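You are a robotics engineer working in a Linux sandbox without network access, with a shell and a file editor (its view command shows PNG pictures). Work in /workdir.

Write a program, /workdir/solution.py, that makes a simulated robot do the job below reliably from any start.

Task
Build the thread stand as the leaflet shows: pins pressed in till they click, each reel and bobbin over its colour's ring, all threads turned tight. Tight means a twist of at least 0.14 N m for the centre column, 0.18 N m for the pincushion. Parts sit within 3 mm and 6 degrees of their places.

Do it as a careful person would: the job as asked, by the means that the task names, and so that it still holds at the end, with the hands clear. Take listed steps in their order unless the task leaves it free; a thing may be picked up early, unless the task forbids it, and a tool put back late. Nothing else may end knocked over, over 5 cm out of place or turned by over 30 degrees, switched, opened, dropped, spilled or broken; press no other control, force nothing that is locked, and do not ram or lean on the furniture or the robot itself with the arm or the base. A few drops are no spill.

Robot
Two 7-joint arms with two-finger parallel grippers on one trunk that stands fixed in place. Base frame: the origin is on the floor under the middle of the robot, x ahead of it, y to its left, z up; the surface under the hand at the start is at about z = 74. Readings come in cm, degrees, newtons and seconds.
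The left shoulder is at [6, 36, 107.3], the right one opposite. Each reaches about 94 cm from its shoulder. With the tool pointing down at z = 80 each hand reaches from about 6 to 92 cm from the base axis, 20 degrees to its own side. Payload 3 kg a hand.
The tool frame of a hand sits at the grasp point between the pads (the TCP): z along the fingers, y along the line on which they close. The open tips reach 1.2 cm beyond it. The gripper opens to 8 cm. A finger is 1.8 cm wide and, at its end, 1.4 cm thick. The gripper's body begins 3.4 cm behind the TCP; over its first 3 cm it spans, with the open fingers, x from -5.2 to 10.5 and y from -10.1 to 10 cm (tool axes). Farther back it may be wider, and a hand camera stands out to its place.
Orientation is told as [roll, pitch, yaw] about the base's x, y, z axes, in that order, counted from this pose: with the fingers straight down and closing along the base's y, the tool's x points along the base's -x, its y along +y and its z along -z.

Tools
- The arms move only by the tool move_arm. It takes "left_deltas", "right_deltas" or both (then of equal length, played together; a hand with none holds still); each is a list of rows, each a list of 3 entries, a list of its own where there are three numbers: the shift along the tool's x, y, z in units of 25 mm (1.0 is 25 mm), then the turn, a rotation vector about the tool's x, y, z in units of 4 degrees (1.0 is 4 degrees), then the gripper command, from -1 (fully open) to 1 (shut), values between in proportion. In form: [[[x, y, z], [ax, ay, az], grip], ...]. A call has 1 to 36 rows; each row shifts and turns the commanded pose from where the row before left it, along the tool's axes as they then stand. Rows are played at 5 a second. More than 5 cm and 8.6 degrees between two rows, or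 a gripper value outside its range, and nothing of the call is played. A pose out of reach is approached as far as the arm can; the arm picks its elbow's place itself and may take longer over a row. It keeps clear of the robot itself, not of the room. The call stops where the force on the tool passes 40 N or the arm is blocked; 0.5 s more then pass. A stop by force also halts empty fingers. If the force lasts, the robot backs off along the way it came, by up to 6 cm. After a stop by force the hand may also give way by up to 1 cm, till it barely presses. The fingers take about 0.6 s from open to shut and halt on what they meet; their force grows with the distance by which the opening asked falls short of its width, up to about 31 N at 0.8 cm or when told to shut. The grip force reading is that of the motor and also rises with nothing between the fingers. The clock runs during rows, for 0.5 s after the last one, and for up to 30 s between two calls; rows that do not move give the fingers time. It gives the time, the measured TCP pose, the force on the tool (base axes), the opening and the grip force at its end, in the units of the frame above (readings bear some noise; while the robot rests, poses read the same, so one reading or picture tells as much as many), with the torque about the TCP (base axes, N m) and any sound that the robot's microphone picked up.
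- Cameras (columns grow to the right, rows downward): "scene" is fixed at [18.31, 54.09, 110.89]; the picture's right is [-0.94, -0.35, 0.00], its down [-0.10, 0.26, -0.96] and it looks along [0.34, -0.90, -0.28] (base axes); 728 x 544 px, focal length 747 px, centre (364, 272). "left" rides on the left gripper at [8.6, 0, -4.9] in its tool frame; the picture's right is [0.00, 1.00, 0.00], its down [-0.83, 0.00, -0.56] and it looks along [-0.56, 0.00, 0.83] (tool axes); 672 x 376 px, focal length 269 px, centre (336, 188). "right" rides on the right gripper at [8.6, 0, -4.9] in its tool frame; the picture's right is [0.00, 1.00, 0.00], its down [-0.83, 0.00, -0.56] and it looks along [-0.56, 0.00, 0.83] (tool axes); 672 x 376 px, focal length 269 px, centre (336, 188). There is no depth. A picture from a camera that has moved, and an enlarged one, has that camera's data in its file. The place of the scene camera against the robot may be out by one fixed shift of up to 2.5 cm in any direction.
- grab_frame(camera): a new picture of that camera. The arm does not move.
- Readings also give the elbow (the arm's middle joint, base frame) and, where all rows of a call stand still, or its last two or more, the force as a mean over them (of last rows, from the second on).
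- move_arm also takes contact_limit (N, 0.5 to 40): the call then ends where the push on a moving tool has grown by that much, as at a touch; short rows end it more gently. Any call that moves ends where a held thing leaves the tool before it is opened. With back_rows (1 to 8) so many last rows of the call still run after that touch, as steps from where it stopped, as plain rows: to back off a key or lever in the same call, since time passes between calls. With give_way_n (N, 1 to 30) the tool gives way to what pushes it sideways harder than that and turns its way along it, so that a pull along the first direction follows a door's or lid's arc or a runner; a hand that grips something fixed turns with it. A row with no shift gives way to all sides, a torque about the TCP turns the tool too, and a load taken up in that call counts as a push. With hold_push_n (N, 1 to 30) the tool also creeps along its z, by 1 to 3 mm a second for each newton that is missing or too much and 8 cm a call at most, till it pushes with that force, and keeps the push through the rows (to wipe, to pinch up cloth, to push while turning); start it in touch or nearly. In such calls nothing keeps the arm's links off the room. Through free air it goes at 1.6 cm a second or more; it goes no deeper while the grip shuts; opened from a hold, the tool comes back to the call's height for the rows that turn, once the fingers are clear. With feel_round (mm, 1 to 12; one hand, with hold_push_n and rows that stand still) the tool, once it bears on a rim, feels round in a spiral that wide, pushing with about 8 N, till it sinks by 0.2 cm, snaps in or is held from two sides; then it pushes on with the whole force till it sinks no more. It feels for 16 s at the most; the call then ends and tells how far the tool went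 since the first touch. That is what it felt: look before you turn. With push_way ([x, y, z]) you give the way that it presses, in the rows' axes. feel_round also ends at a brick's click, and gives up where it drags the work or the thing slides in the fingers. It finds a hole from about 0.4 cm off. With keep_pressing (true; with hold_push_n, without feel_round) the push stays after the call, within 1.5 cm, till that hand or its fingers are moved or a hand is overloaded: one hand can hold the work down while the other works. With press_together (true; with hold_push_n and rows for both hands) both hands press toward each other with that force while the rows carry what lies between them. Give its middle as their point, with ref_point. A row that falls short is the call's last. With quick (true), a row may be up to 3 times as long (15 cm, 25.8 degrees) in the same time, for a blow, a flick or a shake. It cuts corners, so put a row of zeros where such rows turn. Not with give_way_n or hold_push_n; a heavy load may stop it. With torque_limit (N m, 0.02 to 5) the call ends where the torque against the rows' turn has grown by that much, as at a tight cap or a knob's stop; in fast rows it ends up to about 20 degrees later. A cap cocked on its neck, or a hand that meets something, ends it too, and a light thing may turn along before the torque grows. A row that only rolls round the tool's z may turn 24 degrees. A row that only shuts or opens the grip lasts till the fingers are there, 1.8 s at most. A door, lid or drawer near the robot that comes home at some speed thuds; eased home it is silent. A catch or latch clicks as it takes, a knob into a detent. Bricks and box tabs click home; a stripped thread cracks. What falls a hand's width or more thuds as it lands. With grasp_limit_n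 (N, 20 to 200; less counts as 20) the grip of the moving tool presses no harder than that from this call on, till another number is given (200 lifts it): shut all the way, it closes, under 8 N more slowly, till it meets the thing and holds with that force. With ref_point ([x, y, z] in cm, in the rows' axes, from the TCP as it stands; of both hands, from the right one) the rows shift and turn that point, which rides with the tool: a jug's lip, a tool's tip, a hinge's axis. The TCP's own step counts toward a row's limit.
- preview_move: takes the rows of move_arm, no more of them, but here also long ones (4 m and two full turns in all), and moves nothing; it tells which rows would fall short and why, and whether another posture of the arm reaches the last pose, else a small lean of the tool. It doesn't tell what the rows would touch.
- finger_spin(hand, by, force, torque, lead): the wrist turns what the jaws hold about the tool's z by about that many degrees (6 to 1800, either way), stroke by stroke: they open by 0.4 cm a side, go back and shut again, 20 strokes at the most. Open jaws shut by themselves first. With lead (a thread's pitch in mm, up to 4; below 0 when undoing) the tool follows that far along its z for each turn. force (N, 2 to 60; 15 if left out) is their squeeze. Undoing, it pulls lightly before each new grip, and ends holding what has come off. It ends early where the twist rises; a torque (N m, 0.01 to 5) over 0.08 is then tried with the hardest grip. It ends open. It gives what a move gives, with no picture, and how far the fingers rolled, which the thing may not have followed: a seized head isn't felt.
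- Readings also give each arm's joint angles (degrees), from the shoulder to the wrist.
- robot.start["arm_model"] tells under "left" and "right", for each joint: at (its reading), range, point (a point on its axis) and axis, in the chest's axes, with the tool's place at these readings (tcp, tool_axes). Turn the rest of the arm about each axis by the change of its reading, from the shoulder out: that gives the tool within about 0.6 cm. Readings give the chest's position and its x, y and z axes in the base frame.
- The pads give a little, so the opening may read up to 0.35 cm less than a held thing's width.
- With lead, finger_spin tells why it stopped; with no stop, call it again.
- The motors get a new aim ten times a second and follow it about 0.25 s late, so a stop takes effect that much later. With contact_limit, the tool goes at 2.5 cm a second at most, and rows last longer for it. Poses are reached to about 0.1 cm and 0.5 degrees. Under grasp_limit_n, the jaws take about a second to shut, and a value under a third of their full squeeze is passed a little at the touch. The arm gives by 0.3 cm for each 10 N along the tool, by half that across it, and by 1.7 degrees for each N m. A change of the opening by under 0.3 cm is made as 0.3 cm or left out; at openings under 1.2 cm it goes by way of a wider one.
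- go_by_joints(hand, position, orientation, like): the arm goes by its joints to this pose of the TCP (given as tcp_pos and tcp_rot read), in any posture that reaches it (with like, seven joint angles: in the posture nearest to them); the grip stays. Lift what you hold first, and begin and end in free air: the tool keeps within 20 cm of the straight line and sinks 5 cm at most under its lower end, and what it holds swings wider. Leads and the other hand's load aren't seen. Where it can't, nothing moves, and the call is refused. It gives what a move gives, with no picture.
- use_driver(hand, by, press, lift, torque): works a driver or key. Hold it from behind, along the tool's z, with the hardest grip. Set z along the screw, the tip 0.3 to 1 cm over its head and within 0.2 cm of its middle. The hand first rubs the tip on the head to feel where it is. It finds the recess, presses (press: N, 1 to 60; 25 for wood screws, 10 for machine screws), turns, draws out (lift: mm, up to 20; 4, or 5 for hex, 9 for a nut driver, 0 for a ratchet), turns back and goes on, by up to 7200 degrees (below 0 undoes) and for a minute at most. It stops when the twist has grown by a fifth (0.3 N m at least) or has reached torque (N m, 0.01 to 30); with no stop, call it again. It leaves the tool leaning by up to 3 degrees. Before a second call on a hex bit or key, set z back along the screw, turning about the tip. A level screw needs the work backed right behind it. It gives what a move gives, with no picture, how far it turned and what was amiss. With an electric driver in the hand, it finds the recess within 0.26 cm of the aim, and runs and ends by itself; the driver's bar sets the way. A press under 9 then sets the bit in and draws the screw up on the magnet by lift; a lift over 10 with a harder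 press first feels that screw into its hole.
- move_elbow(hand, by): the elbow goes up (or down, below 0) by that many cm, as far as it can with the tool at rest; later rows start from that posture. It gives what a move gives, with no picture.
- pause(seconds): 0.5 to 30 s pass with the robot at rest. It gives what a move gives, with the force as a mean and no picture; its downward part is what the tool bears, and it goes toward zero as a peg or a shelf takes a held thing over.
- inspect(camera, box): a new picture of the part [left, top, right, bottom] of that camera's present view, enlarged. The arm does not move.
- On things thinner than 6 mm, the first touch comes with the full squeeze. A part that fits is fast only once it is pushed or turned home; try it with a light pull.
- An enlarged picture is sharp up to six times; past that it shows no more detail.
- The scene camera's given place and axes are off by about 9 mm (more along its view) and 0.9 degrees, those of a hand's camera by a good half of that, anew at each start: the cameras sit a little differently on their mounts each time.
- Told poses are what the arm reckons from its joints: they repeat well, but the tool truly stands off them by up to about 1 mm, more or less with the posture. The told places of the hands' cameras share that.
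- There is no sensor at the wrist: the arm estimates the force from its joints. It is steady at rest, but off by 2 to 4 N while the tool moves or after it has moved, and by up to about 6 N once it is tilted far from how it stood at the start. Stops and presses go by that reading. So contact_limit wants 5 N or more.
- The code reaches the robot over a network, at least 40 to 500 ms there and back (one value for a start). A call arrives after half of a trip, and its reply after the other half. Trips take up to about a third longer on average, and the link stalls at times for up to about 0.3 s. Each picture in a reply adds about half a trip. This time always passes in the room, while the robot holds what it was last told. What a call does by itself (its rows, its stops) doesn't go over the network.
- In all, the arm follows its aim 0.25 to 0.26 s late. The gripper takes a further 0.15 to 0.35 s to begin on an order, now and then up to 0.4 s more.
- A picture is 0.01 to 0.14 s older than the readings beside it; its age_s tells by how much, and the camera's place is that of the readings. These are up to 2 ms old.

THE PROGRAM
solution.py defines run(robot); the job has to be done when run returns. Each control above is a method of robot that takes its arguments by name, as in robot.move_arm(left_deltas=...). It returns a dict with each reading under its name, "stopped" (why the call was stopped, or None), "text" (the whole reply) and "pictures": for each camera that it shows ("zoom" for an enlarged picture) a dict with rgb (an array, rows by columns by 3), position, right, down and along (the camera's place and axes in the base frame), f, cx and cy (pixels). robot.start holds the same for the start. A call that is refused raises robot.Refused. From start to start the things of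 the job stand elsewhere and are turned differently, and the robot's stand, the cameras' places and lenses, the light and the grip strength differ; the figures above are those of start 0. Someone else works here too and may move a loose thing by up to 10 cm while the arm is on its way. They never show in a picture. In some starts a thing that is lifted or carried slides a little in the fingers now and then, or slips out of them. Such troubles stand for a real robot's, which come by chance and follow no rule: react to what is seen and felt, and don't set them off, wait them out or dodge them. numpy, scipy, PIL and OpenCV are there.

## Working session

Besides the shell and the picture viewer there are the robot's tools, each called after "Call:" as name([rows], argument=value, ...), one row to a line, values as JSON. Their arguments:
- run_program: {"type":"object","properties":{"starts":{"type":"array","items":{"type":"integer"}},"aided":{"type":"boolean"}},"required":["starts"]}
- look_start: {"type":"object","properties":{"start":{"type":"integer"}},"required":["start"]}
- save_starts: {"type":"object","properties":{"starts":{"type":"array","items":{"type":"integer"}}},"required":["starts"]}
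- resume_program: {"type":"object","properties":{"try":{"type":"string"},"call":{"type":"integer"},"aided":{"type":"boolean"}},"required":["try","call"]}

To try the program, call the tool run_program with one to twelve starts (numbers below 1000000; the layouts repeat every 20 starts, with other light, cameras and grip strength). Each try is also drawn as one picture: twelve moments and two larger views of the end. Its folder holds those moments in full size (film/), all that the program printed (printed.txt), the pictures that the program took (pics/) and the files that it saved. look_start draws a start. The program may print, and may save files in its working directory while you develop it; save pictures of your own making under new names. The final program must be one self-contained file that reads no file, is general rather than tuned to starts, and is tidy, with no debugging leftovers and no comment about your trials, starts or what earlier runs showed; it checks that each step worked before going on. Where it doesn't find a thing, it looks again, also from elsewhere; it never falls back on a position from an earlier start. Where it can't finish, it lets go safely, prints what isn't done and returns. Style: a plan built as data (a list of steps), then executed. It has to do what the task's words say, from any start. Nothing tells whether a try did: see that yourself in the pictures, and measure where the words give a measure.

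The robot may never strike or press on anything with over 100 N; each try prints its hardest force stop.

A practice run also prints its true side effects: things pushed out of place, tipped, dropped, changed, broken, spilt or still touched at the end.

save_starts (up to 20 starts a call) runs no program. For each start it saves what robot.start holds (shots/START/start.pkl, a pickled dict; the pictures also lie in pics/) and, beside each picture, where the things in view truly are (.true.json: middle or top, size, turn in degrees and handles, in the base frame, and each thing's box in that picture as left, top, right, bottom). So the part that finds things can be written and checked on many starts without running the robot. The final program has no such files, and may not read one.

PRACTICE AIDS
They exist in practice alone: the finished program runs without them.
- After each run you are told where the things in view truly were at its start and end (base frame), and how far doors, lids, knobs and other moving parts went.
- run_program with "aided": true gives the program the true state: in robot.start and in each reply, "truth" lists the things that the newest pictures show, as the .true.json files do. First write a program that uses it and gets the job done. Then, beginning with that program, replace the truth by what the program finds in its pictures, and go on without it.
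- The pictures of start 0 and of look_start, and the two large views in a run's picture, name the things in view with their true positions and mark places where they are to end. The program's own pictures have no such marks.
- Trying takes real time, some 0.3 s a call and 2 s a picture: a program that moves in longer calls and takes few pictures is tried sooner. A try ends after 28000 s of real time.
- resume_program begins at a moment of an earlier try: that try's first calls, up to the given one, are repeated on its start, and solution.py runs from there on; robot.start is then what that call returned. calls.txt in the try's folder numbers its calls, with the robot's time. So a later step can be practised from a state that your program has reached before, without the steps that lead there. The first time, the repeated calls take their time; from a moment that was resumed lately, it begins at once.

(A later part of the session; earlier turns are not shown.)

```bash
cd /workdir && cat src/10_shapes.py
```

```text
"""Builds the thread stand: column, pins, reels, bobbins, thimble, dish and pincushion.

Lengths are in cm and angles in degrees. Every part is found by fitting its known shape to the
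pictures of a hand camera, which is first calibrated on the rings of the stand's base. Grips and
paths are planned against what was found. PLAN, near the end, lists the leaflet's steps.
"""
from collections import Counter, namedtuple
from dataclasses import dataclass, replace
from functools import cache
from itertools import chain, cycle, islice, product

import cv2
import numpy as np
from scipy.ndimage import map_coordinates
from scipy.optimize import least_squares
from scipy.spatial import Delaunay, cKDTree
from scipy.spatial.transform import Rotation

TABLE = 74.0
UP = np.array([0.0, 0.0, 1.0])
LEVEL = np.array([1.0, 1.0, 0.0])


class Trouble(Exception):
    """Something did not work out as planned; it may be worth another try."""


class Slipped(Trouble):
    """A part is no longer between the fingers; it is given as it was last held."""

    def __init__(self, part):
        super().__init__(f"the {part.name} slipped out of the fingers")
        self.part = part


# ---------------------------------------------------------------- geometry

def length(vector):
    return np.linalg.norm(vector, axis=-1)


def unit(vector):
    return vector / (length(vector)[..., None] + 1e-12)


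def dot(first, second):
    return (first * second).sum(-1)


def spin(rotation_vector):
    return Rotation.from_rotvec(np.radians(rotation_vector)).as_matrix()


def spin_of(rotation):
    return np.degrees(Rotation.from_matrix(np.array(rotation)).as_rotvec())


def turn(axis, degrees):
    """The rotation (or a stack of them) about the x, y or z axis."""
    return spin(np.asarray(degrees, float)[..., None] * np.eye(3)["xyz".index(axis)])


def angle_between(first, second):
    return np.degrees(np.arccos(np.clip(dot(unit(first), unit(second)), -1, 1)))


def angle_about(axis, first, second):
    return np.degrees(np.arctan2(dot(axis, np.cross(first, second)), dot(first, second)))


def bearing(vector):
    return np.degrees(np.arctan2(vector[..., 1], vector[..., 0]))


def wrapped(degrees, middle=0):
    return (degrees - middle + 180) % 360 - 180 + middle


def ramp(value, low, high):
    return np.clip((value - low) / (high - low), 0, 1)


def spread(low, high, spacing):
    return np.linspace(low, high, int(np.ceil((high - low) / spacing)) + 1)


def lattice(*axes):
    return np.stack(np.meshgrid(*axes, indexing="ij"), -1).reshape(-1, len(axes))


def circle(radius, height, count):
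    angles = (np.arange(count) + 0.5) * 2 * np.pi / count
    return np.stack([radius * np.cos(angles), radius * np.sin(angles), np.full(count, float(height))], 1)


def box_skin(box, spacing):
    """Points on the sides and the top of a box, given as its ranges in x, y and z."""
    points = lattice(*(spread(low, high, spacing) for low, high in box))
    low, high = np.array(box).T
    return points[np.isclose(points, high).any(1) | np.isclose(points[:, :2], low[:2]).any(1)]


class Pose:
    """A place with an orientation, or a whole array of them."""

    def __init__(self, origin=(0, 0, 0), frame=np.eye(3)):
        origin, frame = np.asarray(origin, float), np.asarray(frame, float)
        count = np.broadcast_shapes(origin.shape[:-1], frame.shape[:-2])
        self.origin, self.frame = np.broadcast_to(origin, count + (3,)), np.broadcast_to(frame, count + (3, 3))
        self.axis, self.height = self.frame[..., 2], self.origin[..., 2]

    def __len__(self):
        return len(self.origin)

    def __getitem__(self, index):
        return Pose(self.origin[index], self.frame[index])

    def __matmul__(self, other):
        return Pose(self.at(other.origin), self.frame @ other.frame)

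    def at(self, local):
        return self.origin + np.einsum("...ij,...j->...i", self.frame, local)

    def inverse(self):
        back = self.frame.swapaxes(-1, -2)
        return Pose(-np.einsum("...ij,...j->...i", back, self.origin), back)

    def shifted(self, by):
        return Pose(self.origin + by, self.frame)

    def raised(self, by):
        return self.shifted(np.asarray(by)[..., None] * UP)

    def turned(self, rotation, about):
        return Pose(about, rotation) @ self.shifted(-about)


def standing(pose):
    return pose.axis[..., 2] > 0.95


def following(pose, old, new):
    """The pose, moved along with the foot and the axis of a round part from its old pose to the new one."""
    rotation = spin(unit(np.cross(old.axis, new.axis)) * angle_between(old.axis, new.axis))
    return pose.turned(rotation, old.origin).shifted(new.origin - old.origin)


def joined(poses):
    poses = list(poses)
    return Pose(np.concatenate([pose.origin.reshape(-1, 3) for pose in poses]),
                np.concatenate([pose.frame.reshape(-1, 3, 3) for pose in poses]))


# ---------------------------------------------------------------- shapes

# What a camera sees of a shape: points on its edges, and spots on faces of a known colour.
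Marks = namedtuple("Marks", "points tangents weights spots colours")


class Solid:
    """A shape that is known by points on its surface, about that spacing apart."""

    def __init__(self, skin, spacing):
        self.skin, self.spacing = skin, spacing
        self.middle = (skin.min(0) + skin.max(0)) / 2
        self.size = length(skin - self.middle).max()


class Turned(Solid):
    """A solid of revolution about z, standing on z = 0.

    The outline runs up the outside as (radius, height, whether the face that follows has the colour).
    """

    def __init__(self, colour, outline, reversible=False):
        self.colour, self.reversible = colour, reversible
        self.corners, self.painted = np.array(outline, float)[:, :2], np.array(outline)[:, 2] > 0
        self.radius, self.height = self.corners.max(0)
        self.hub_height = self.corners[self.corners[:, 0] < 1, 1].max()
        sides = np.roll(self.corners, -1, 0) - self.corners
        self.normals = unit(sides[:, ::-1] * [1, -1])
        section = np.zeros((int(self.height * 50) + 4, int(self.radius * 50) + 4), np.uint8)
        cv2.fillPoly(section, [np.round(self.corners * 50 + [0, 1]).astype(np.int32)], 1)
        self.section, self.known = cv2.erode(section, np.ones((3, 3), np.uint8)), {}
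        skin = np.vstack([circle(r, z, 4 * int(r * 3) + 4) for start, side in zip(self.corners, sides)
                          for r, z in start + np.outer(spread(0, length(side), 0.5), unit(side))])
        super().__init__(skin[np.unique(np.round(skin / 0.25), axis=0, return_index=True)[1]], 0.55)
        self.middle = self.height / 2 * UP
        leans = turn("y", np.arange(80, 100, 0.5))
        self.lying = leans[((self.skin.mean(0) - self.skin) @ leans[:, 2].T).max(0).argmin()]
        self.tipping_angle = np.degrees(np.arctan2(self.corners[self.corners[:, 1] == 0, 0].max(), self.skin[:, 2].mean()))

    def hides(self, points, eye):
        """Whether the solid itself stands between its points and the eye."""
        rays = points[:, None] + unit(eye - points)[:, None] * np.arange(0.08, 2 * self.size, 0.06)[:, None]
        rows = np.clip(np.round(rays[..., 2] * 50 + 1), 0, len(self.section) - 1)
        columns = np.clip(np.round(length(rays[..., :2]) * 50), 0, self.section.shape[1] - 1)
        return self.section[rows.astype(int), columns.astype(int)].any(1)

    def facing(self, face, points, eye):
        return dot(self.normals[face, 0] * unit(points * LEVEL) + self.normals[face, 1] * UP, unit(eye - points))

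    def edges(self, eye, spacing):
        """Rims and side lines as seen from an eye in the x-z plane, each as points, tangents and weights."""
        for face, (start, end) in enumerate(zip(self.corners, np.roll(self.corners, -1, 0))):
            if start[0] > 0:
                rim = circle(*start, int(2 * np.pi * start[0] / spacing) + 6)
                before, after = self.facing(face - 1, rim, eye) > 0, self.facing(face, rim, eye) > 0
                crease = 0.4 * (self.normals[face - 1] @ self.normals[face] < 0.75)
                inner = 1.0 if self.painted[face - 1] != self.painted[face] else crease
                yield rim, unit(np.cross(UP, rim)), np.where(before != after, 1.0, (before & after) * inner)
            outward, upward = self.normals[face]
            grazing = (start[0] * outward - upward * (eye[2] - start[1])) / (outward * eye[0] + 1e-9)
            count = int(length(end - start) / spacing + 0.5)
            if abs(grazing) < 1 and start[0] + end[0] > 0 and count:
                stations = start + np.outer((np.arange(count) + 0.5) / count, end - start)
                for sign in (1, -1):
                    plane = np.array([[grazing, sign * np.sqrt(1 - grazing ** 2), 0], UP])
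                    yield stations @ plane, np.tile(unit((end - start) @ plane), (count, 1)), np.ones(count)

    def spots(self, eye):
        """A dozen points, spread evenly over what the eye sees of the coloured faces."""
        places, areas = [np.zeros((0, 3))], [np.zeros(0)]
        for face in np.flatnonzero(self.painted):
            start, end = self.corners[face], self.corners[(face + 1) % len(self.corners)]
            count = int(length(end - start) / 0.6) + 1
            for station in start + np.outer((np.arange(count) + 0.5) / count, end - start):
                places.append(circle(*station, 23))
                cosine = self.facing(face, places[-1], eye)
                areas.append(station[0] * length(end - start) / count * cosine * (cosine > 0.3))
        places = np.vstack(places)
        total = np.cumsum(np.concatenate(areas) * ~self.hides(places, eye))
        return places[np.searchsorted(total, (np.arange(12) + 0.5) / 12 * total[-1])] if total.any() else places[:0]

    def marks_from(self, eye, spacing):
        points, tangents, weights = map(np.concatenate, zip(*self.edges(eye, spacing)))
        keep = np.flatnonzero(weights)
        keep, spots = keep[~self.hides(points[keep], eye)], self.spots(eye)
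        return Marks(points[keep], tangents[keep], weights[keep], spots, np.full(len(spots), self.colour, object))

    def marks(self, pose, eye, spacing):
        """The marks that the eye sees at this pose, in the pose's own axes."""
        eye = pose.inverse().at(eye)
        back = turn("z", -bearing(eye))
        marks = self.marks_from(back @ eye, spacing)
        return marks._replace(points=marks.points @ back, tangents=marks.tangents @ back, spots=marks.spots @ back)

    def grouped_marks(self, poses, eye):
        """For many poses: (indices, frames, marks) for each group that is seen from about the same side."""
        eyes = poses.inverse().at(eye) - self.middle
        frames = poses.frame @ turn("z", bearing(eyes))
        codes = (np.minimum(angle_between(eyes, UP), 179) // 7.5
                 + 100 * np.round(2 * np.log2(np.maximum(length(eyes), 2 * self.size)))).astype(int)
        for code in np.unique(codes):
            if code not in self.known:
                offset = turn("y", (code % 100 + 0.5) * 7.5) @ UP * 2 ** (code // 100 / 2)
                self.known[code] = self.marks_from(self.middle + offset, max(0.2, 0.18 * np.sqrt(self.radius * self.size)))
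            members = np.flatnonzero(codes == code)
            yield members, frames[members], self.known[code]


class Board(Solid):
    """A shape that is found by the flat pattern on its face."""

    def __init__(self, strokes, spots, skin, spacing):
        super().__init__(skin, spacing)
        points = np.vstack([stroke[1:-1] for stroke in strokes])
        tangents = np.vstack([unit(stroke[2:] - stroke[:-2]) for stroke in strokes])
        places, colours = zip(*spots)
        self.pattern = Marks(points, tangents, np.ones(len(points)), np.array(places, float), np.array(colours, object))

    def marks(self, pose, eye, spacing):
        return self.pattern

    def grouped_marks(self, poses, eye):
        yield np.arange(len(poses)), poses.frame, self.pattern


def line(start, end, spacing):
    return np.linspace(start, end, int(length(np.subtract(end, start)) / spacing) + 3)


def loop(centre, radius, count):
    return (np.array(centre) + circle(radius, 0, count))[np.arange(-1, count + 1) % count]


def reel_shape(colour):
    return Turned(colour, [(0.43, 0, 0), (0.87, 0, 1), (1.36, 0, 0), (1.6, 0, 0), (1.6, 0.3, 0), (1.54, 0.3, 1),
                           (1.54, 3.9, 0), (1.6, 3.9, 0), (1.6, 4.2, 0), (1.36, 4.2, 1), (0.87, 4.2, 0), (0.43, 4.2, 0)],
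                  reversible=True)


def bobbin_shape(colour):
    return Turned(colour, [(0.41, 0, 0), (0.57, 0, 1), (0.9, 0, 0), (1.05, 0, 0), (1.05, 0.08, 0), (0.98, 0.08, 1),
                           (0.98, 1.1, 0), (1.05, 1.1, 0), (1.05, 1.18, 0), (0.9, 1.18, 1), (0.57, 1.18, 0), (0.41, 1.18, 0)],
                  reversible=True)


COLUMN = Turned("wood", [(0, 1, 0), (0.45, 1, 0), (0.45, 0, 1), (1.6, 0, 1), (1.6, 0.8, 1), (1.2, 1.5, 1), (1.2, 7, 1),
                         (1.6, 7.7, 1), (1.6, 8.5, 1), (0.4, 8.5, 0), (0.4, 10.05, 0), (0.3, 10.2, 0), (0, 10.2, 0)])
PIN = Turned("grey", [(0, 0, 0), (0.2, 0, 0), (0.25, 0.06, 0), (0.25, 1, 0), (0.8, 1, 0), (0.8, 1.3, 1),
                      (0.25, 1.3, 1), (0.25, 7.2, 0), (0.08, 7.6, 0), (0, 7.6, 0)])
THIMBLE = Turned("brass", [(0, 2, 0), (0.6, 1.8, 0), (0.76, 0, 1), (0.9, 0, 1), (0.9, 0.2, 1), (0.73, 1.85, 1),
                           (0.5, 2.2, 1), (0, 2.2, 0)])
DISH = Turned("walnut", [(0.46, 0, 1), (4.4, 0, 1), (4.8, 0.45, 1), (4.8, 1.8, 1), (4.4, 1.8, 1), (4.4, 0.8, 1),
                         (4.0, 0.5, 1), (0.46, 0.5, 0)])
CUSHION = Turned("pink", [(0, 1, 0), (0.45, 1, 0), (0.45, 0, 0), (1.4, 0, 0), (1.4, 1.6, 0), (2.1, 2, 0), (2.1, 3.1, 0),
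                          (1.9, 3.1, 1), (2.05, 3.7, 1), (1.8, 4.4, 1), (1.15, 4.9, 1), (0, 5, 0)])
STUD = Turned(None, [(0, 0, 0), (0.4, 0, 0), (0.4, 1.25, 0), (0.3, 1.4, 0), (0, 1.4, 0)])
PEG = Turned("wood", [(0, 0, 1), (0.58, 0, 1), (0.58, 1.1, 1), (0.4, 1.5, 1), (0, 1.5, 0)])

# Places on the base and on the pin rack, in their own frames, whose origins lie on the table.
DECK = 2.2
RINGS = {"green": (6.2, -3.6), "blue": (6.2, 3.6), "yellow": (-6.2, 3.6), "red": (-6.2, -3.6)}
CENTRE, PEG_PLACE = (0, 0), (0, -4.7)
RACK_TOP = 1.6
RACK_HOLES = [(0, y) for y in (-7.5, -2.5, 2.5, 7.5)]
PIN_FOOT = 1.0


def base_shape():
    strokes = [loop((*place, DECK), radius, count) for place in RINGS.values() for radius, count in ((2.15, 41), (1.19, 23))]
    spots = [(spot + (*place, 0), colour) for colour, place in RINGS.items() for spot in circle(1.7, DECK, 4)]
    skin = box_skin(((-9.5, 9.5), (-6.6, 6.6), (0, DECK)), 0.8)
    corners = skin - np.clip(skin, (-7.5, -4.6, 0), (7.5, 4.6, DECK))
    return Board(strokes, spots, skin - unit(corners) * np.maximum(length(corners) - 2, 0)[:, None], 0.8)


def rack_shape():
    strokes = [loop((*hole, RACK_TOP + 0.3), 0.8, 11) for hole in RACK_HOLES]
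    strokes += [line((x, -9.4, RACK_TOP), (x, 9.4, RACK_TOP), 0.8) for x in (-1.5, 1.5)]
    strokes += [line((-1.4, y, RACK_TOP), (1.4, y, RACK_TOP), 0.4) for y in (-9.5, 9.5)]
    spots = [((x, y, RACK_TOP), "wood") for x in (-0.9, 0.9) for y in (-9, -5, 0, 5, 9)]
    return Board(strokes, spots, box_skin(((-1.5, 1.5), (-9.5, 9.5), (0, RACK_TOP)), 0.8), 0.8)


def leaflet_shape():
    """The leaning leaflet; its origin is under the middle of its lower edge, and x points behind it."""
    def at(across, up):
        return np.array([up * np.sin(np.radians(30)), across, up * np.cos(np.radians(30))])

    strokes = [line(at(-20.5, up), at(20.5, up), 1.2) for up in (0.8, 1.6, 10.3, 19)]
    strokes += [line(at(across, 1.6), at(across, 20), 0.8) for across in (-21, -20, 0, 20, 21)]
    strokes += [line(at(across, 2.5), at(across, 8.2), 0.5) for across in (-14.8, -5)]
    spots = [(at(across, up), "grey") for across in (-18, -2, 2, 18) for up in (2.5, 7)]
    spots += [(at(across, 5.3), "walnut") for across in (-14, -13, -7, -6)]
    return Board(strokes, spots, np.array([at(*place) for place in lattice(spread(-21, 21, 1), spread(0, 30.5, 1))]), 1)


BASE, RACK, LEAFLET = base_shape(), rack_shape(), leaflet_shape()

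# The next job on the bench begins beyond the rack's left end: flat things first, then tall ones.
NEXT_JOB = Solid(np.vstack([box_skin(((-18, 6), (17.5, 28), (0, 2.6)), 1.5), box_skin(((-18, 8), (28, 45), (0, 16)), 1.5),
                            box_skin(((24, 40), (18, 45), (0, 27)), 1.5)]), 1.5)


@dataclass(frozen=True, eq=False)
class Thing:
    """A shape at a pose; the pose is None while the thing's whereabouts are unknown."""
    name: str
    shape: Solid
    pose: Pose = None

    @property
    def centre(self):
        return self.pose.at(self.shape.middle)

    @property
    def skin(self):
        return self.pose.at(self.shape.skin)

    def posed(self, pose):
        return replace(self, pose=pose)
```

```bash
cd /workdir && cat src/20_vision.py
```

```text
# ---------------------------------------------------------------- pictures

# Colour: middle and half width of its hues, and the range of its saturation.
PAINT = {"red": (4, 11, 0.42, 1), "yellow": (48, 9, 0.52, 1), "green": (118, 42, 0.24, 1),
         "blue": (230, 25, 0.22, 1), "pink": (334, 18, 0.33, 1), "brass": (38, 7, 0.70, 1),
         "wood": (34, 8, 0.36, 0.70), "walnut": (19, 8, 0.40, 0.85), "grey": (0, 180, 0, 0.27)}
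TABLE_TINT = np.array([1.13, 1.0, 0.76])

# How well a pose matches the pictures, in its edges and in its colours, and how much of it they show.
# Edges count in full only where ENOUGH of them are shown.
Match = namedtuple("Match", "edges colour shown")
ENOUGH = 0.7


class Picture:
    """One picture with its camera, corrected by the mount's error (a shift and a turn in camera axes)."""

    def __init__(self, shot, mount, balance, fingers):
        self.raw, self.fingers = np.asarray(shot["rgb"], np.uint8), fingers
        self.size = np.array(self.raw.shape[1::-1])
        axes = np.column_stack([shot["right"], shot["down"], shot["along"]])
        self.told = Pose(shot["position"], Rotation.from_matrix(axes).as_matrix())
        self.focal, self.centre = shot["f"], np.array([shot["cx"], shot["cy"]]) - 0.5
        self.remount(mount)
        self.rebalance(balance)
        self.cover([])

    def remount(self, mount):
        camera = self.told @ Pose(mount[:3], spin(mount[3:]))
        self.eye, self.axes = camera.origin, camera.frame

    def rebalance(self, balance):
        self.rgb, self.cache = cv2.GaussianBlur(self.raw * np.float32(balance), (0, 0), 0.7), {}

    def project(self, points):
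        local = (points - self.eye) @ self.axes
        return self.centre + self.focal * local[..., :2] / np.maximum(local[..., 2:], 0.5), local[..., 2]

    def cover(self, things):
        """Notes, at half size, how far off the surfaces are that hide whatever lies behind them."""
        self.layers, self.nearest = {None: np.full(self.size[::-1] // 2 + 1, np.inf, np.float32)}, {}
        for thing in [*things, self.fingers]:
            pixels, depths = self.project(thing.skin)
            widths = thing.shape.spacing * self.focal / np.maximum(depths, 2)
            near = (depths > 2) & (np.abs(pixels - self.size / 2) < self.size / 2 + widths[:, None] / 2).all(1)
            if near.any():
                layer = self.layers[None].copy()
                columns, rows = (np.clip(pixels[near], 0, self.size) / 2).astype(int).T
                np.minimum.at(layer, (rows, columns), depths[near] + thing.shape.spacing)
                width = int(np.percentile(widths[near], 90) / 4) * 2 + 3
                self.layers[thing.name] = cv2.erode(layer, np.ones((width, width), np.uint8))

    def cells(self, pixels, depths, name):
        """The flat indices of these pixels, and whether a point of the named thing can be seen there."""
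        if name not in self.nearest:
            nearest = np.min([layer for key, layer in self.layers.items() if key != name], 0)
            self.nearest = {name: nearest.repeat(2, 0).repeat(2, 1)[:self.size[1], :self.size[0]].ravel()}
        across, down = pixels[..., 0], pixels[..., 1]
        inside = (across > 2) & (down > 2) & (across < self.size[0] - 3) & (down < self.size[1] - 3) & (depths > 1)
        index = ((down + 0.5).astype(np.int32) * int(self.size[0]) + (across + 0.5).astype(np.int32)) * inside
        return index, inside & (depths < self.nearest[name][index])

    def shows(self, points, name):
        return self.cells(*self.project(points), name)[1]

    def likeness(self, colour):
        """How much each pixel looks like the colour, from 0 to 1."""
        if colour not in self.cache:
            hue, saturation, value = cv2.split(cv2.cvtColor(self.rgb / 255, cv2.COLOR_RGB2HSV))
            middle, width, low, high = PAINT[colour]
            self.cache[colour] = np.float16(ramp(np.abs(wrapped(hue - middle)), width + 6, width) * ramp(value, 0.03, 0.08)
                                            * ramp(saturation, low - 0.12, low) * ramp(saturation, high + 0.12, high)).ravel()
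        return self.cache[colour]

    def grain(self, blur):
        """The direction of the edge at each pixel as a doubled angle; its length tells how clear the edge is."""
        level = round(2 * np.log2(max(blur, 0.7)))
        if level not in self.cache:
            sigma = 2 ** (level / 2)
            red, green, blue = cv2.split(np.log(cv2.GaussianBlur(self.rgb, (0, 0), 0.5 * sigma) + 20))
            channels = cv2.merge([(red + green + blue) / 3, 2 * (red - green), 1.5 * (green - blue)])
            across, down = (cv2.Scharr(channels, -1, *order, scale=1 / 32) for order in ((1, 0), (0, 1)))
            xx, yy, xy = (cv2.GaussianBlur(dot(a, b), (0, 0), 0.8 * sigma)
                          for a, b in ((across, across), (down, down), (across, down)))
            energy = xx + yy + 4 * np.median(xx + yy) + (0.012 / sigma) ** 2
            self.cache[level] = np.float16([(yy - xx) / energy, -2 * xy / energy]).reshape(2, -1)
        return self.cache[level]

    def nearest_edges(self, pixels, normals, reach):
        """For each pixel, the offset along its normal to the strongest edge within reach, and how clear that is."""
        offsets = np.arange(-np.ceil(reach) - 1.5, np.ceil(reach) + 1.6, 0.5)
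        places = pixels[:, None] + normals[:, None] * offsets[:, None]
        tangents = (normals[:, ::-1] * [1, -1])[:, None]
        profile = np.mean([[map_coordinates(channel, (places + side * tangents).T[::-1], order=1, mode="nearest")
                            for channel in cv2.split(self.rgb)] for side in (-1, 0, 1)], 0).T
        strength, offsets = length(profile[:, 4:] - profile[:, :-4]), offsets[3:-3]
        left, peak, right = strength[:, :-2], strength[:, 1:-1], strength[:, 2:]
        worth = peak * ((peak >= left) & (peak > right)) / (1 + (offsets / reach) ** 2)
        best = np.arange(len(pixels)), worth.argmax(1)
        shift = 0.25 * (left[best] - right[best]) / np.minimum(left[best] - 2 * peak[best] + right[best], -1e-6)
        return offsets[best[1]] + np.clip(shift, -0.5, 0.5), ramp(worth[best], 2, 12)


def rate(thing, poses, pictures, coarseness, most=400):
    """The Match of the thing at each pose, using at most so many of its edge points."""
    shape, sums = thing.shape, np.zeros((4, len(poses)))
    centres = poses.at(shape.middle)
    for picture in pictures:
        pixels, depths = picture.project(centres)
        margin = picture.focal * shape.size / np.maximum(depths[:, None], 1)
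        near = np.flatnonzero((depths > 3) & ((pixels > -margin) & (pixels < picture.size + margin)).all(1))
        if len(near):
            cosine, sine = np.float32(picture.grain(0.35 * coarseness * picture.focal / np.median(depths[near])))
        for first in range(0, len(near), 200000 // most):
            chunk = near[first:first + 200000 // most]
            for members, frames, marks in shape.grouped_marks(poses[chunk], picture.eye):
                rows, some = chunk[members], slice(None, None, len(marks.points) // most + 1)
                into = np.float32(frames.swapaxes(1, 2) @ picture.axes)
                start = np.float32((poses.origin[rows] - picture.eye) @ picture.axes)[:, None]
                local = np.float32(np.vstack([marks.spots, marks.points[some]])) @ into + start
                flat = local[..., :2] / np.maximum(local[..., 2:], 0.5)
                index, seen = picture.cells(np.float32(picture.centre) + picture.focal * flat, local[..., 2], thing.name)
                count = len(marks.spots)
                for spot, colour in enumerate(marks.colours):
                    sums[0, rows] += picture.likeness(colour)[index[:, spot]] * seen[:, spot] / count
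                    sums[1, rows] += seen[:, spot] / count
                index, seen, tangents = index[:, count:], seen[:, count:], np.float32(marks.tangents[some]) @ into
                dx, dy = np.moveaxis(tangents[..., :2] - flat[:, count:] * tangents[..., 2:], -1, 0)
                agree = ((dx * dx - dy * dy) * cosine[index] + 2 * dx * dy * sine[index]) / (dx * dx + dy * dy + 1e-6)
                weights = marks.weights[some] / marks.weights[some].sum()
                sums[2, rows] += (agree * seen) @ weights
                sums[3, rows] += seen @ weights
    if shape is PIN:
        sums[:2, standing(poses)] = 0  # Upright steel mirrors the table, so its colour tells nothing.
    if shape is CUSHION:
        sums[:2, poses.axis[:, 2] < -0.95] = 0  # On its head, it has its cloth in the shade.
    if shape is DISH:
        sums[0] = 0.5 * (sums[0] + sums[1])  # Its varnish may mirror a lamp.
    return Match(sums[2] / np.maximum(sums[3], min(ENOUGH * len(pictures) ** 0.7, 2)), (sums[0] + 0.05) / (sums[1] + 0.05), sums[3])


def judge(thing, pictures):
    return Match(*(value[0] for value in rate(thing, thing.pose[None], pictures, 0.1)))


def merit(match):
    return match.edges * (0.3 + 0.7 * match.colour)


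def edge_misses(thing, picture, reach):
    """Pairs the thing's edges with those in the picture; gives a function that measures the misses at any pose."""
    scale = picture.focal / max(length(thing.centre - picture.eye), 4)
    marks = thing.shape.marks(thing.pose, picture.eye, np.clip(4 / scale, 0.08, 0.3))
    seen = picture.shows(thing.pose.at(marks.points), thing.name)
    points = marks.points[seen]
    pixels = picture.project(thing.pose.at(points))[0]
    tangents = picture.project(thing.pose.at(points + 0.01 * marks.tangents[seen]))[0] - pixels
    normals, reach = unit(tangents[:, ::-1] * [1, -1]), max(1.5, reach * scale)
    offsets, clear = picture.nearest_edges(pixels, normals, reach)
    goals, weights = pixels + normals * offsets[:, None], np.sqrt(clear * marks.weights[seen])

    def misses(pose):
        miss = dot(picture.project(pose.at(points))[0] - goals, normals) / max(0.5, 0.3 * reach)
        return weights * np.sign(miss) * np.sqrt(np.log1p(miss * miss))

    return misses


def ways(along, about=(0, 0, 0)):
    """The motions, along and about the room's axes, that a fit may make; each is as large as is to be expected."""
    rows = np.diag(np.concatenate([along, about]).astype(float))
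    return rows[rows.any(1)]


def nudge(thing, motion):
    """The pose that shifts the thing, and turns it about its centre, by this motion."""
    return Pose(thing.centre + motion[:3], spin(motion[3:])) @ Pose(-thing.centre)


def fit(thing, pictures, freedom, reaches=(0.25, 0.12, 0.06), riders=()):
    """The thing, moved in the ways of its freedom till its edges and its riders' lie on those in the pictures."""
    amounts = np.zeros(len(freedom))
    for reach in reaches:
        motion = nudge(thing, amounts @ freedom)
        pairs = [(member.pose, edge_misses(member.posed(motion @ member.pose), picture, reach))
                 for member in (thing, *riders) for picture in pictures]

        def all_misses(trial):
            moved = nudge(thing, trial @ freedom)
            return np.concatenate([trial] + [misses(moved @ pose) for pose, misses in pairs])

        amounts = least_squares(all_misses, amounts, max_nfev=12).x
    return thing.posed(nudge(thing, amounts @ freedom) @ thing.pose)


def climb(thing, poses, pictures, coarseness, freedom):
    """The poses after a few steps each, in the ways of the freedom, towards a better match."""
    def stepped(motions):
        return poses.turned(spin(motions[..., 3:]), poses.at(thing.shape.middle)).shifted(motions[..., :3])

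    for size in (0.7, 0.5, 0.3):
        steps = freedom * size * coarseness / freedom[:, :3].max()
        merits = np.array([merit(rate(thing, stepped(step), pictures, (0.4 + size) * coarseness, 100))
                           for step in (0 * steps[0], *steps, *-steps)])
        ahead, behind = np.split(merits[1:] - merits[0], 2)
        amounts = (ahead - behind) / np.maximum(-2 * (ahead + behind), np.abs(ahead - behind) + 0.01)
        poses = stepped(amounts.T @ steps)
    return poses


def search(thing, batches, pictures, coarseness, freedom, finalists=4):
    """The thing at the best pose of all the batches, refined, with its merit; the poses lie about that coarseness apart."""
    def best_of(poses, keep, blur, most):
        if len(poses) <= keep:
            return poses
        return poses[np.argsort(-merit(rate(thing, poses, pictures, blur * coarseness, most)))[:keep]]

    poses = joined(best_of(batch, 1500, 1.5, 12) for batch in batches)
    poses = best_of(best_of(poses, 3000, 1.3, 30), 200, 1, 100)
    if not len(poses):
        return thing, 0.0
    if len(freedom) > 4:
        poses, coarseness = climb(thing, poses, pictures, coarseness, freedom), 0.6 * coarseness
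    merits, centres = merit(rate(thing, poses, pictures, coarseness)), poses.at(thing.shape.middle)
    results = [(thing, 0.0)]
    while len(results) <= finalists and merits.max() > max(0.1, 0.5 * max(score for _, score in results)):
        best = merits.argmax()
        rough = thing.posed(poses[best])
        showing = [picture for picture in pictures if picture.shows(rough.skin, thing.name).any()]
        found = fit(rough, showing, freedom, (coarseness, 0.5 * coarseness, 0.2 * coarseness, 0.05))
        results.append((found, merit(judge(found, pictures))))
        alike = np.einsum("nij,ij->n", poses.frame, poses.frame[best]) > 2.6
        merits[alike & (length(centres - centres[best]) < max(2.5 * coarseness, 0.7))] = 0
    return max(results, key=lambda result: result[1])


def resting(shape, places, frames, floor):
    """Poses with each frame, and the shape's middle over each place, that rest on a floor of this height."""
    frames = np.reshape(frames, (-1, 3, 3))
    offsets = -(frames @ shape.middle)
    offsets[:, 2] = floor - (shape.skin @ frames[:, 2].T).min(0)
    origins = np.column_stack([places, np.zeros(len(places))])[:, None] + offsets
    return Pose(origins.reshape(-1, 3), np.tile(frames, (len(places), 1, 1)))


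def around(centre, reach, spacing):
    places = lattice(*[spread(-reach, reach, spacing)] * 2)
    return centre[:2] + places[length(places) <= reach]


def shifts(reach, spacing):
    """Level shifts of up to that reach, as poses."""
    return Pose(np.insert(around(np.zeros(3), reach, spacing), 2, 0, 1))


def calibrate(base, pictures):
    """The mount error of the camera that took these pictures of the base, and the base where it truly is."""
    rings = [(*place, DECK) for place in RINGS.values()]
    freedom = ways((2, 2, 0.02), (0, 0, 20))
    sightings = []
    for picture in pictures:
        poses = [resting(BASE, around(base.centre, 3.5, 0.4), base.pose.frame @ turn("z", [-4, 0, 4]), TABLE + rise)
                 for rise in (-1.4, -0.7, 0, 0.7, 1.4)]
        seen, score = search(base, poses, [picture], 0.5, ways((0.5, 0.5, 0.5), (0, 0, 5)), finalists=2)
        if score > 0.3:
            sightings.append((picture, picture.project(seen.pose.at(rings))[0]))
    if len(sightings) < 3:
        raise Trouble("too few pictures show the base's rings")

    def apply(trial):
        for picture in pictures:
            picture.remount(0.5 * trial[:6])
        return nudge(base, trial[6:] @ freedom) @ base.pose

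    def ring_misses(trial):
        centres = apply(trial).at(rings)
        return np.concatenate([trial] + [(picture.project(centres)[0] - pixels).ravel() for picture, pixels in sightings])

    values = least_squares(ring_misses, np.zeros(10), loss="soft_l1").x
    for reach in (0.25, 0.12, 0.06):
        moved = base.posed(apply(values))
        pairs = [edge_misses(moved, picture, reach) for picture, _ in sightings]

        def all_misses(trial):
            pose = apply(trial)
            return np.concatenate([trial] + [0.5 * misses(pose) for misses in pairs])

        values = least_squares(all_misses, values, max_nfev=20).x
    return 0.5 * values[:6], base.posed(apply(values))


def colour_balance(base, pictures):
    """The gains for red, green and blue that take the camera's cast out of the table round the base."""
    points = np.vstack([circle(radius, TABLE, 60) for radius in (13, 15, 17)]) + base.centre * LEVEL
    samples = []
    for picture in pictures:
        index, seen = picture.cells(*picture.project(points), "table")
        samples.append(picture.raw.reshape(-1, 3)[index[seen]] + 1.0)
    samples = np.vstack(samples)
    return np.clip(TABLE_TINT / np.median(samples / samples[:, 1:2], 0), 0.85, 1.18)
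```

```bash
cd /workdir && cat src/30_arm.py
```

```text
# ---------------------------------------------------------------- the arms

DOWN = turn("y", 180)
CAMERA = Pose((8.6, 0, -4.93), turn("y", -34.2) @ turn("z", 90))
UPPER_ARM, FOREARM, ELBOW_OFFSET, WRIST_OFFSET, HAND_LENGTH = 31.6, 38.4, 8.25, 8.8, 20.7

# The hand in the tool's axes, as ranges of x, |y| and z. A finger's y counts from its pad.
FINGER = [((-0.9, 0.9), (0, 1.6), (0.4, 1.2)), ((-0.9, 0.9), (0, 1.9), (-0.7, 0.4)), ((-1, 1), (0.2, 2.3), (-2, -0.7)),
          ((-1, 1), (0.5, 2.7), (-3.4, -2))]
BODY = [((-2.2, 2.2), (-10.3, 10.3), (-5, -3.3)), ((-2.8, 2.8), (-10.4, 10.4), (-10, -5)),
        ((-5.6, 0), (-1.8, 1.8), (-8.4, -4.2)), ((7.1, 11.4), (-1.6, 1.6), (-8.1, -4.4)), ((0, 9), (-1.2, 1.2), (-13, -6)),
        ((-6, 6), (-9.8, 9.8), (-17, -9.8)), ((-7, 7), (-7, 7), (-28, -17))]
PLENTY, FOREARM_ROOM = 2.5, 8.5
SAG = 1.3  # Room that is left under a load, in case it slides down in the fingers.
EMPTY = 0.06
THREAD_PITCH = 1.25  # mm


def finger_boxes(opening):
    return [(x, np.add(y, opening / 2), z) for x, y, z in FINGER]


def fingers_at(tool, opening):
    skin = np.vstack([lattice(*(spread(low + 0.15, high - 0.15, 0.4) for low, high in box)) for box in finger_boxes(opening)])
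    return Thing("fingers", Solid(np.vstack([skin, skin * [1, -1, 1]]), 0.45), tool)


def hand_frame(yaw, tilt):
    """Fingers down, turned by yaw; a tilt above zero swings the camera up over the fingers."""
    return turn("z", yaw) @ DOWN @ turn("y", tilt)


def upright(tools):
    return tools.axis[..., 2] < -0.9995


def yaw_of(tool):
    return bearing(tool.frame[..., 1]) - 90


def tilt_of(tool):
    return np.degrees(np.arctan2(tool.frame[..., 2, 0], -tool.frame[..., 2, 2]))


def lowest(tools, boxes):
    corners = np.array([corner for box in boxes for corner in product(*box)])
    return tools.height + (tools.frame[..., 2, :] @ np.vstack([corners, corners * [1, -1, 1]]).T).min(-1)


def hand_room(tools, opening, cloud, load=None):
    """How far the hand and its load stay from the table and from the cloud's points, at each tool pose."""
    room = np.minimum(lowest(tools, BODY) - TABLE, PLENTY)
    room[lowest(tools, finger_boxes(opening)) < TABLE + 0.1] = 0
    boxes = np.float32(finger_boxes(opening) + BODY)
    for index in np.flatnonzero(room > 0):
        local = np.float32((cloud - tools.origin[index]) @ tools.frame[index])
        near = local[(np.abs(local - np.float32([2.5, 0, -10])) < np.float32([13, 13.5, 22])).all(1)]
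        x, y, z = near[:, 0], np.abs(near[:, 1]), near[:, 2]
        for (x0, x1), (y0, y1), (z0, z1) in boxes:
            gaps = np.maximum(np.maximum(np.maximum(x0 - x, x - x1), np.maximum(y0 - y, y - y1)), np.maximum(z0 - z, z - z1))
            room[index] = gaps.min(initial=room[index])
        if load:
            inside = (local - load.pose.origin) @ load.pose.frame - load.shape.middle
            gaps = np.maximum(length(inside[:, :2]) - load.shape.radius, np.abs(inside[:, 2]) - load.shape.height / 2)
            room[index] = min(gaps.min(initial=room[index]), tools[index].at(load.skin)[:, 2].min() - TABLE)
    return room


def way(start, end, stride, swing=0):
    """Poses from start to end, a stride apart at most; the tool swings about the vertical on the way."""
    swing = wrapped(yaw_of(end) - yaw_of(start), swing)
    shift, rest = end.origin - start.origin, spin_of(start.frame.T @ turn("z", -swing) @ end.frame)
    count = int(max(length(shift), (abs(swing) + length(rest)) / 2.6) / stride) + 1
    shares = np.arange(1, count + 1)[:, None] / count
    return Pose(start.origin + shares * shift, turn("z", shares[:, 0] * swing) @ start.frame @ spin(shares * rest))


def apart(first, second):
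    """The distance and the angle between two poses."""
    return length(first.origin - second.origin), length(spin_of(first.frame.swapaxes(-1, -2) @ second.frame))


class Arm:
    """One arm with its gripper and camera. Its aim is the pose that was last commanded."""

    def __init__(self, robot, side):
        self.robot, self.side = robot, side
        model = robot.start["arm_model"][side]
        self.shoulder = np.add(robot.start["chest position"], model["point"][0])
        self.limits = np.array([(-150, 150), (-90, 90), (-90, 90), (37, 167), (-125, 125), (14, 165),
                                np.add(model["range"][6], (12, -12))])
        self.home, self.failures, self.bumps = Pose((44, 1.65 * self.shoulder[1], 120), DOWN), [], []
        lens = robot.start["pictures"][side]
        self.focal, self.view = lens["f"], 2 * np.array([lens["cx"], lens["cy"]])
        self.mount, self.balance = np.zeros(6), np.ones(3)
        self.opening, self.load = 8.0, None
        self.read(robot.start)
        self.aim, self.lens = self.pose, self.pose.inverse().at(lens["position"])

    def read(self, reply):
        frame = Rotation.from_euler("xyz", reply[f"{self.side}_tcp_rot"], degrees=True).as_matrix() @ DOWN
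        self.pose, self.width = Pose(reply[f"{self.side}_tcp_pos"], frame), reply[f"{self.side}_grip_width"]
        self.elbow_swing = abs(reply[f"{self.side}_joint angles"][2])

    def call(self, control, **arguments):
        try:
            reply = getattr(self.robot, control)(**arguments)
        except self.robot.Refused as refusal:
            self.aim = self.pose
            raise Trouble(f"the {self.side} arm refuses: {refusal}") from refusal
        self.read(reply)
        distance, angle = apart(self.pose, self.aim)
        if reply["stopped"] or control not in ("move_arm", "pause") or "hold_push_n" in arguments or distance > 0.25 or angle > 1.2:
            self.aim = self.pose
        if self.load and (self.width < EMPTY or "left the tool" in (reply["stopped"] or "")):
            raise Slipped(self.unload())
        return reply

    def posture(self, tools):
        """The joint angles that reach each pose with the elbow up, and points along the forearm."""
        flange, approach = tools.at((0, 0, -HAND_LENGTH)) - self.shoulder, tools.axis
        upper, lower = np.hypot(UPPER_ARM, ELBOW_OFFSET), np.hypot(FOREARM, ELBOW_OFFSET)
        upper_skew, lower_skew = np.arctan2(ELBOW_OFFSET, UPPER_ARM), np.arctan2(ELBOW_OFFSET, FOREARM)
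        forearm = outward = unit(flange * LEVEL)
        for _ in range(10):
            guide = np.where(upright(tools)[..., None], outward, forearm)
            sideways = unit(guide - dot(guide, approach)[..., None] * approach)
            wrist = flange - WRIST_OFFSET * sideways
            bend = np.arccos(np.clip((dot(wrist, wrist) - upper ** 2 - lower ** 2) / (2 * upper * lower), -1, 1))
            lean = (np.radians(angle_between(wrist, UP)) - upper_skew
                    - np.arctan2(lower * np.sin(bend), upper + lower * np.cos(bend)))
            elbow = bend + upper_skew + lower_skew
            forearm = unit(wrist * LEVEL) * np.sin(lean + elbow)[..., None] + UP * np.cos(lean + elbow)[..., None]
        hinge = np.cross(sideways, approach)
        joints = [bearing(wrist), np.degrees(lean), 0 * lean, np.degrees(elbow),
                  angle_about(forearm, np.cross(UP, unit(wrist * LEVEL)), hinge), angle_about(hinge, forearm, approach),
                  wrapped(angle_about(approach, hinge, tools.frame[..., 1]), self.limits[6].mean())]
        return np.stack(joints, -1), np.stack([self.shoulder + wrist - back * forearm for back in (0, 8, 16)], -2)

    def ease(self, tools, cloud):
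        """By how many degrees the joints keep inside their limits; below zero if the forearm meets something."""
        joints, forearm = self.posture(tools)
        joints[..., 5] += 30 * upright(tools)  # An upright hand passes the straight wrist without a flip.
        margin = np.minimum(joints - self.limits[:, 0], self.limits[:, 1] - joints).min(-1)
        tall = cKDTree(cloud[cloud[:, 2] > forearm[..., 2].min(initial=np.inf) - FOREARM_ROOM], balanced_tree=False)
        gaps = np.minimum(tall.query(forearm, distance_upper_bound=10)[0], forearm[..., 2] - TABLE)
        return np.where(gaps.min(-1) > FOREARM_ROOM, margin, -90)

    def reluctance(self, tools):
        """Grows with each failure of this arm at about the same place, and faster if the hand was also turned alike."""
        total = np.zeros(len(tools))
        for failure in self.failures:
            total += (length((tools.origin - failure.origin) * LEVEL) < 2) * (1 + 2 * (apart(tools, failure)[1] < 25))
        return total

    def play(self, poses, openings=None, **options):
        """Commands the poses, a row each; gives the last reply."""
        grips = 1 - np.broadcast_to(self.opening if openings is None else openings, len(poses)) / 4
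        for first in range(0, len(poses), 36):
            rows = []
            for index in range(first, min(first + 36, len(poses))):
                step, self.aim = self.aim.inverse() @ poses[index], poses[index]
                rows.append([(step.origin / 2.5).tolist(), (spin_of(step.frame) / 4).tolist(), float(grips[index])])
            self.opening = 4 * (1 - rows[-1][2])
            reply = self.call("move_arm", **{f"{self.side}_deltas": rows}, **options)
            if reply["stopped"] or apart(self.pose, poses[index])[0] > 1.5:
                break
        return reply

    def held(self):
        """The load at its pose in the room."""
        return self.load.posed(self.pose @ self.load.pose)

    def unload(self):
        part, self.load = self.held(), None
        return part

    def rest(self, rows, **options):
        return self.play(joined([self.aim] * rows), **options)

    def grip(self, opening):
        self.opening = opening
        self.rest(3)

    def glide(self, goal, stride=0.6, **options):
        """A short straight move that ends at rest."""
        return self.play(joined([way(self.aim, goal, stride), goal, goal]), **options)

    def rise(self, height):
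        if self.aim.height < height:
            self.glide(self.aim.raised(height - self.aim.height), 2)

    def dip(self, goal):
        """Comes to the goal from a little above and beside it, so that the joints' friction always acts alike."""
        above = goal.shifted(0.5 * UP + 0.15 * unit(np.cross(UP, goal.origin - self.shoulder)))
        self.play(joined([way(self.aim, above, 0.6), above, goal, goal, goal]))

    def settle(self, goal, tolerance, point=(0, 0, 0)):
        """Takes out the miss between a point of the tool and its place at the goal."""
        for _ in range(3):
            miss = goal.at(point) - self.pose.at(point)
            if length(miss * [1, 1, 0.4]) < tolerance:
                break
            self.dip(self.aim.shifted(0.75 * miss))

    def sweep(self, start, end, stride):
        """A way on which the wrist goes round the shoulder, so that the joints stay between their values at its ends."""
        ends = joined([start, end])
        joints, wrists = self.posture(ends)[0], ends.at((0, 0, -HAND_LENGTH)) - self.shoulder
        poses = joined([start, way(start, end, stride / 8, np.diff(joints[:, 0] - joints[:, 6])[0])])
        radii, bearings = (np.linspace(*values, len(poses)) for values in (length(wrists * LEVEL), bearing(wrists)))
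        wrists = self.shoulder + radii[:, None] * turn("z", bearings)[..., 0]
        poses = poses.shifted((wrists - poses.at((0, 0, -HAND_LENGTH))) * LEVEL)
        distances, angles = apart(poses[:-1], poses[1:])
        progress = np.cumsum(np.maximum(distances, angles / 2.6))
        marks = spread(0, progress[-1], stride)[1:-1]
        return joined([poses[1 + np.searchsorted(progress, marks)], end])

    def crossings(self, start, end, stride):
        """A sweep from start to end, and then one for which the hand is first set upright."""
        yield self.sweep(start, end, stride)
        first, second = (Pose(pose.origin - HAND_LENGTH * pose.axis * LEVEL, hand_frame(yaw_of(pose), 0)) for pose in (start, end))
        yield joined(self.sweep(*leg, stride) for leg in ((start, first), (first, second), (second, end)))

    def route(self, goal, cloud, opening):
        """The lowest clear way up, across and down to the goal, as these three legs."""
        slack = min(0, self.ease(self.aim, cloud)) - 6
        for height in min(self.aim.height, goal.height) + np.arange(0, 32, 1.2):
            start, end = (pose.raised(max(0, height - pose.height)) for pose in (self.aim, goal))
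            up, down = way(self.aim, start, 1.2), way(end, goal, 1.2)
            for across in self.crossings(start, end, 1.5):
                level, poses = joined([start, across]), joined([up, across, down])
                level = joined([level, level.raised(-SAG)]) if self.load else level
                if (self.ease(poses, cloud).min() > slack and np.abs(np.diff(self.posture(poses)[0], axis=0)).max() < 40
                        and all(hand_room(level, width, cloud, self.load).min() > 0.9 for width in {opening, self.opening})):
                    return up, across[(len(across) - 1) % 2::2], down
        raise Trouble(f"the {self.side} arm finds no clear way")

    def travel(self, goal, cloud, opening=None):
        """Goes to the goal; the fingers change to the new opening once they are clear."""
        opening = self.opening if opening is None else opening
        self.failures.append(goal)
        for _ in range(2):
            up, across, down = self.route(goal, cloud, opening)
            poses = joined([up, up[-1], across, across[-1], down, goal, goal, goal])
            reply = self.play(poses, np.where(np.arange(len(poses)) <= len(up), self.opening, opening))
            if reply["stopped"]:
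                self.bumps.append(self.pose.origin)
                self.glide(self.aim.raised(2))
                raise Trouble(f"the {self.side} arm was stopped: {reply['stopped']}")
            if self.elbow_swing > 40:
                self.call("move_elbow", hand=self.side, by=30)
            distance, angle = apart(self.pose, goal)
            if distance < 0.5 and angle < 2.5 and self.elbow_swing < 75:
                self.failures.pop()
                return
            self.untangle()
        raise Trouble(f"the {self.side} arm falls short of its goal")

    def untangle(self):
        """Brings the joints back into the posture that the plans count on, high over the bench."""
        self.rise(100)
        outward = unit((self.aim.origin - self.shoulder) * LEVEL)
        goal = Pose(self.shoulder + 48 * outward, hand_frame(bearing(outward), 0))
        self.call("go_by_joints", hand=self.side, position=goal.origin.tolist(),
                  orientation=[0, 0, float(bearing(outward))], like=self.posture(goal)[0].tolist())

    def screw(self, degrees, torque):
        """Turns what is between the fingers, following the thread; gives how far, and whether it met that torque."""
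        rolled = 0
        for _ in range(int(np.ceil(abs(degrees) / 720))):
            reply = self.call("finger_spin", hand=self.side, by=float(np.copysign(720, degrees)), force=20, torque=torque,
                              lead=float(np.copysign(THREAD_PITCH, degrees)))
            rolled, self.opening = rolled + abs(reply["fingers rolled"]), self.width
            if reply["stopped"]:
                return rolled, "torque" in reply["stopped"]
        return rolled, False

    def picture(self, points=None):
        """A picture of the whole view, or enlarged round these points."""
        if points is None:
            shot = self.robot.grab_frame(camera=self.side)["pictures"][self.side]
        else:
            local = (self.pose @ CAMERA).inverse().at(points)
            pixels = self.view / 2 + self.focal * local[:, :2] / np.maximum(local[:, 2:], 2)
            size = self.view * np.clip(((np.ptp(pixels, axis=0) + 40) / self.view).max(), 0.25, 1)
            corner = np.clip((pixels.min(0) + pixels.max(0) - size) / 2, 0, self.view - size)
            box = [int(value) for value in (*corner, *(corner + size))]
            shot = self.robot.inspect(camera=self.side, box=box)["pictures"]["zoom"]
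        return Picture(dict(shot, position=self.pose.at(self.lens)), self.mount, self.balance, fingers_at(self.pose, self.width))
```

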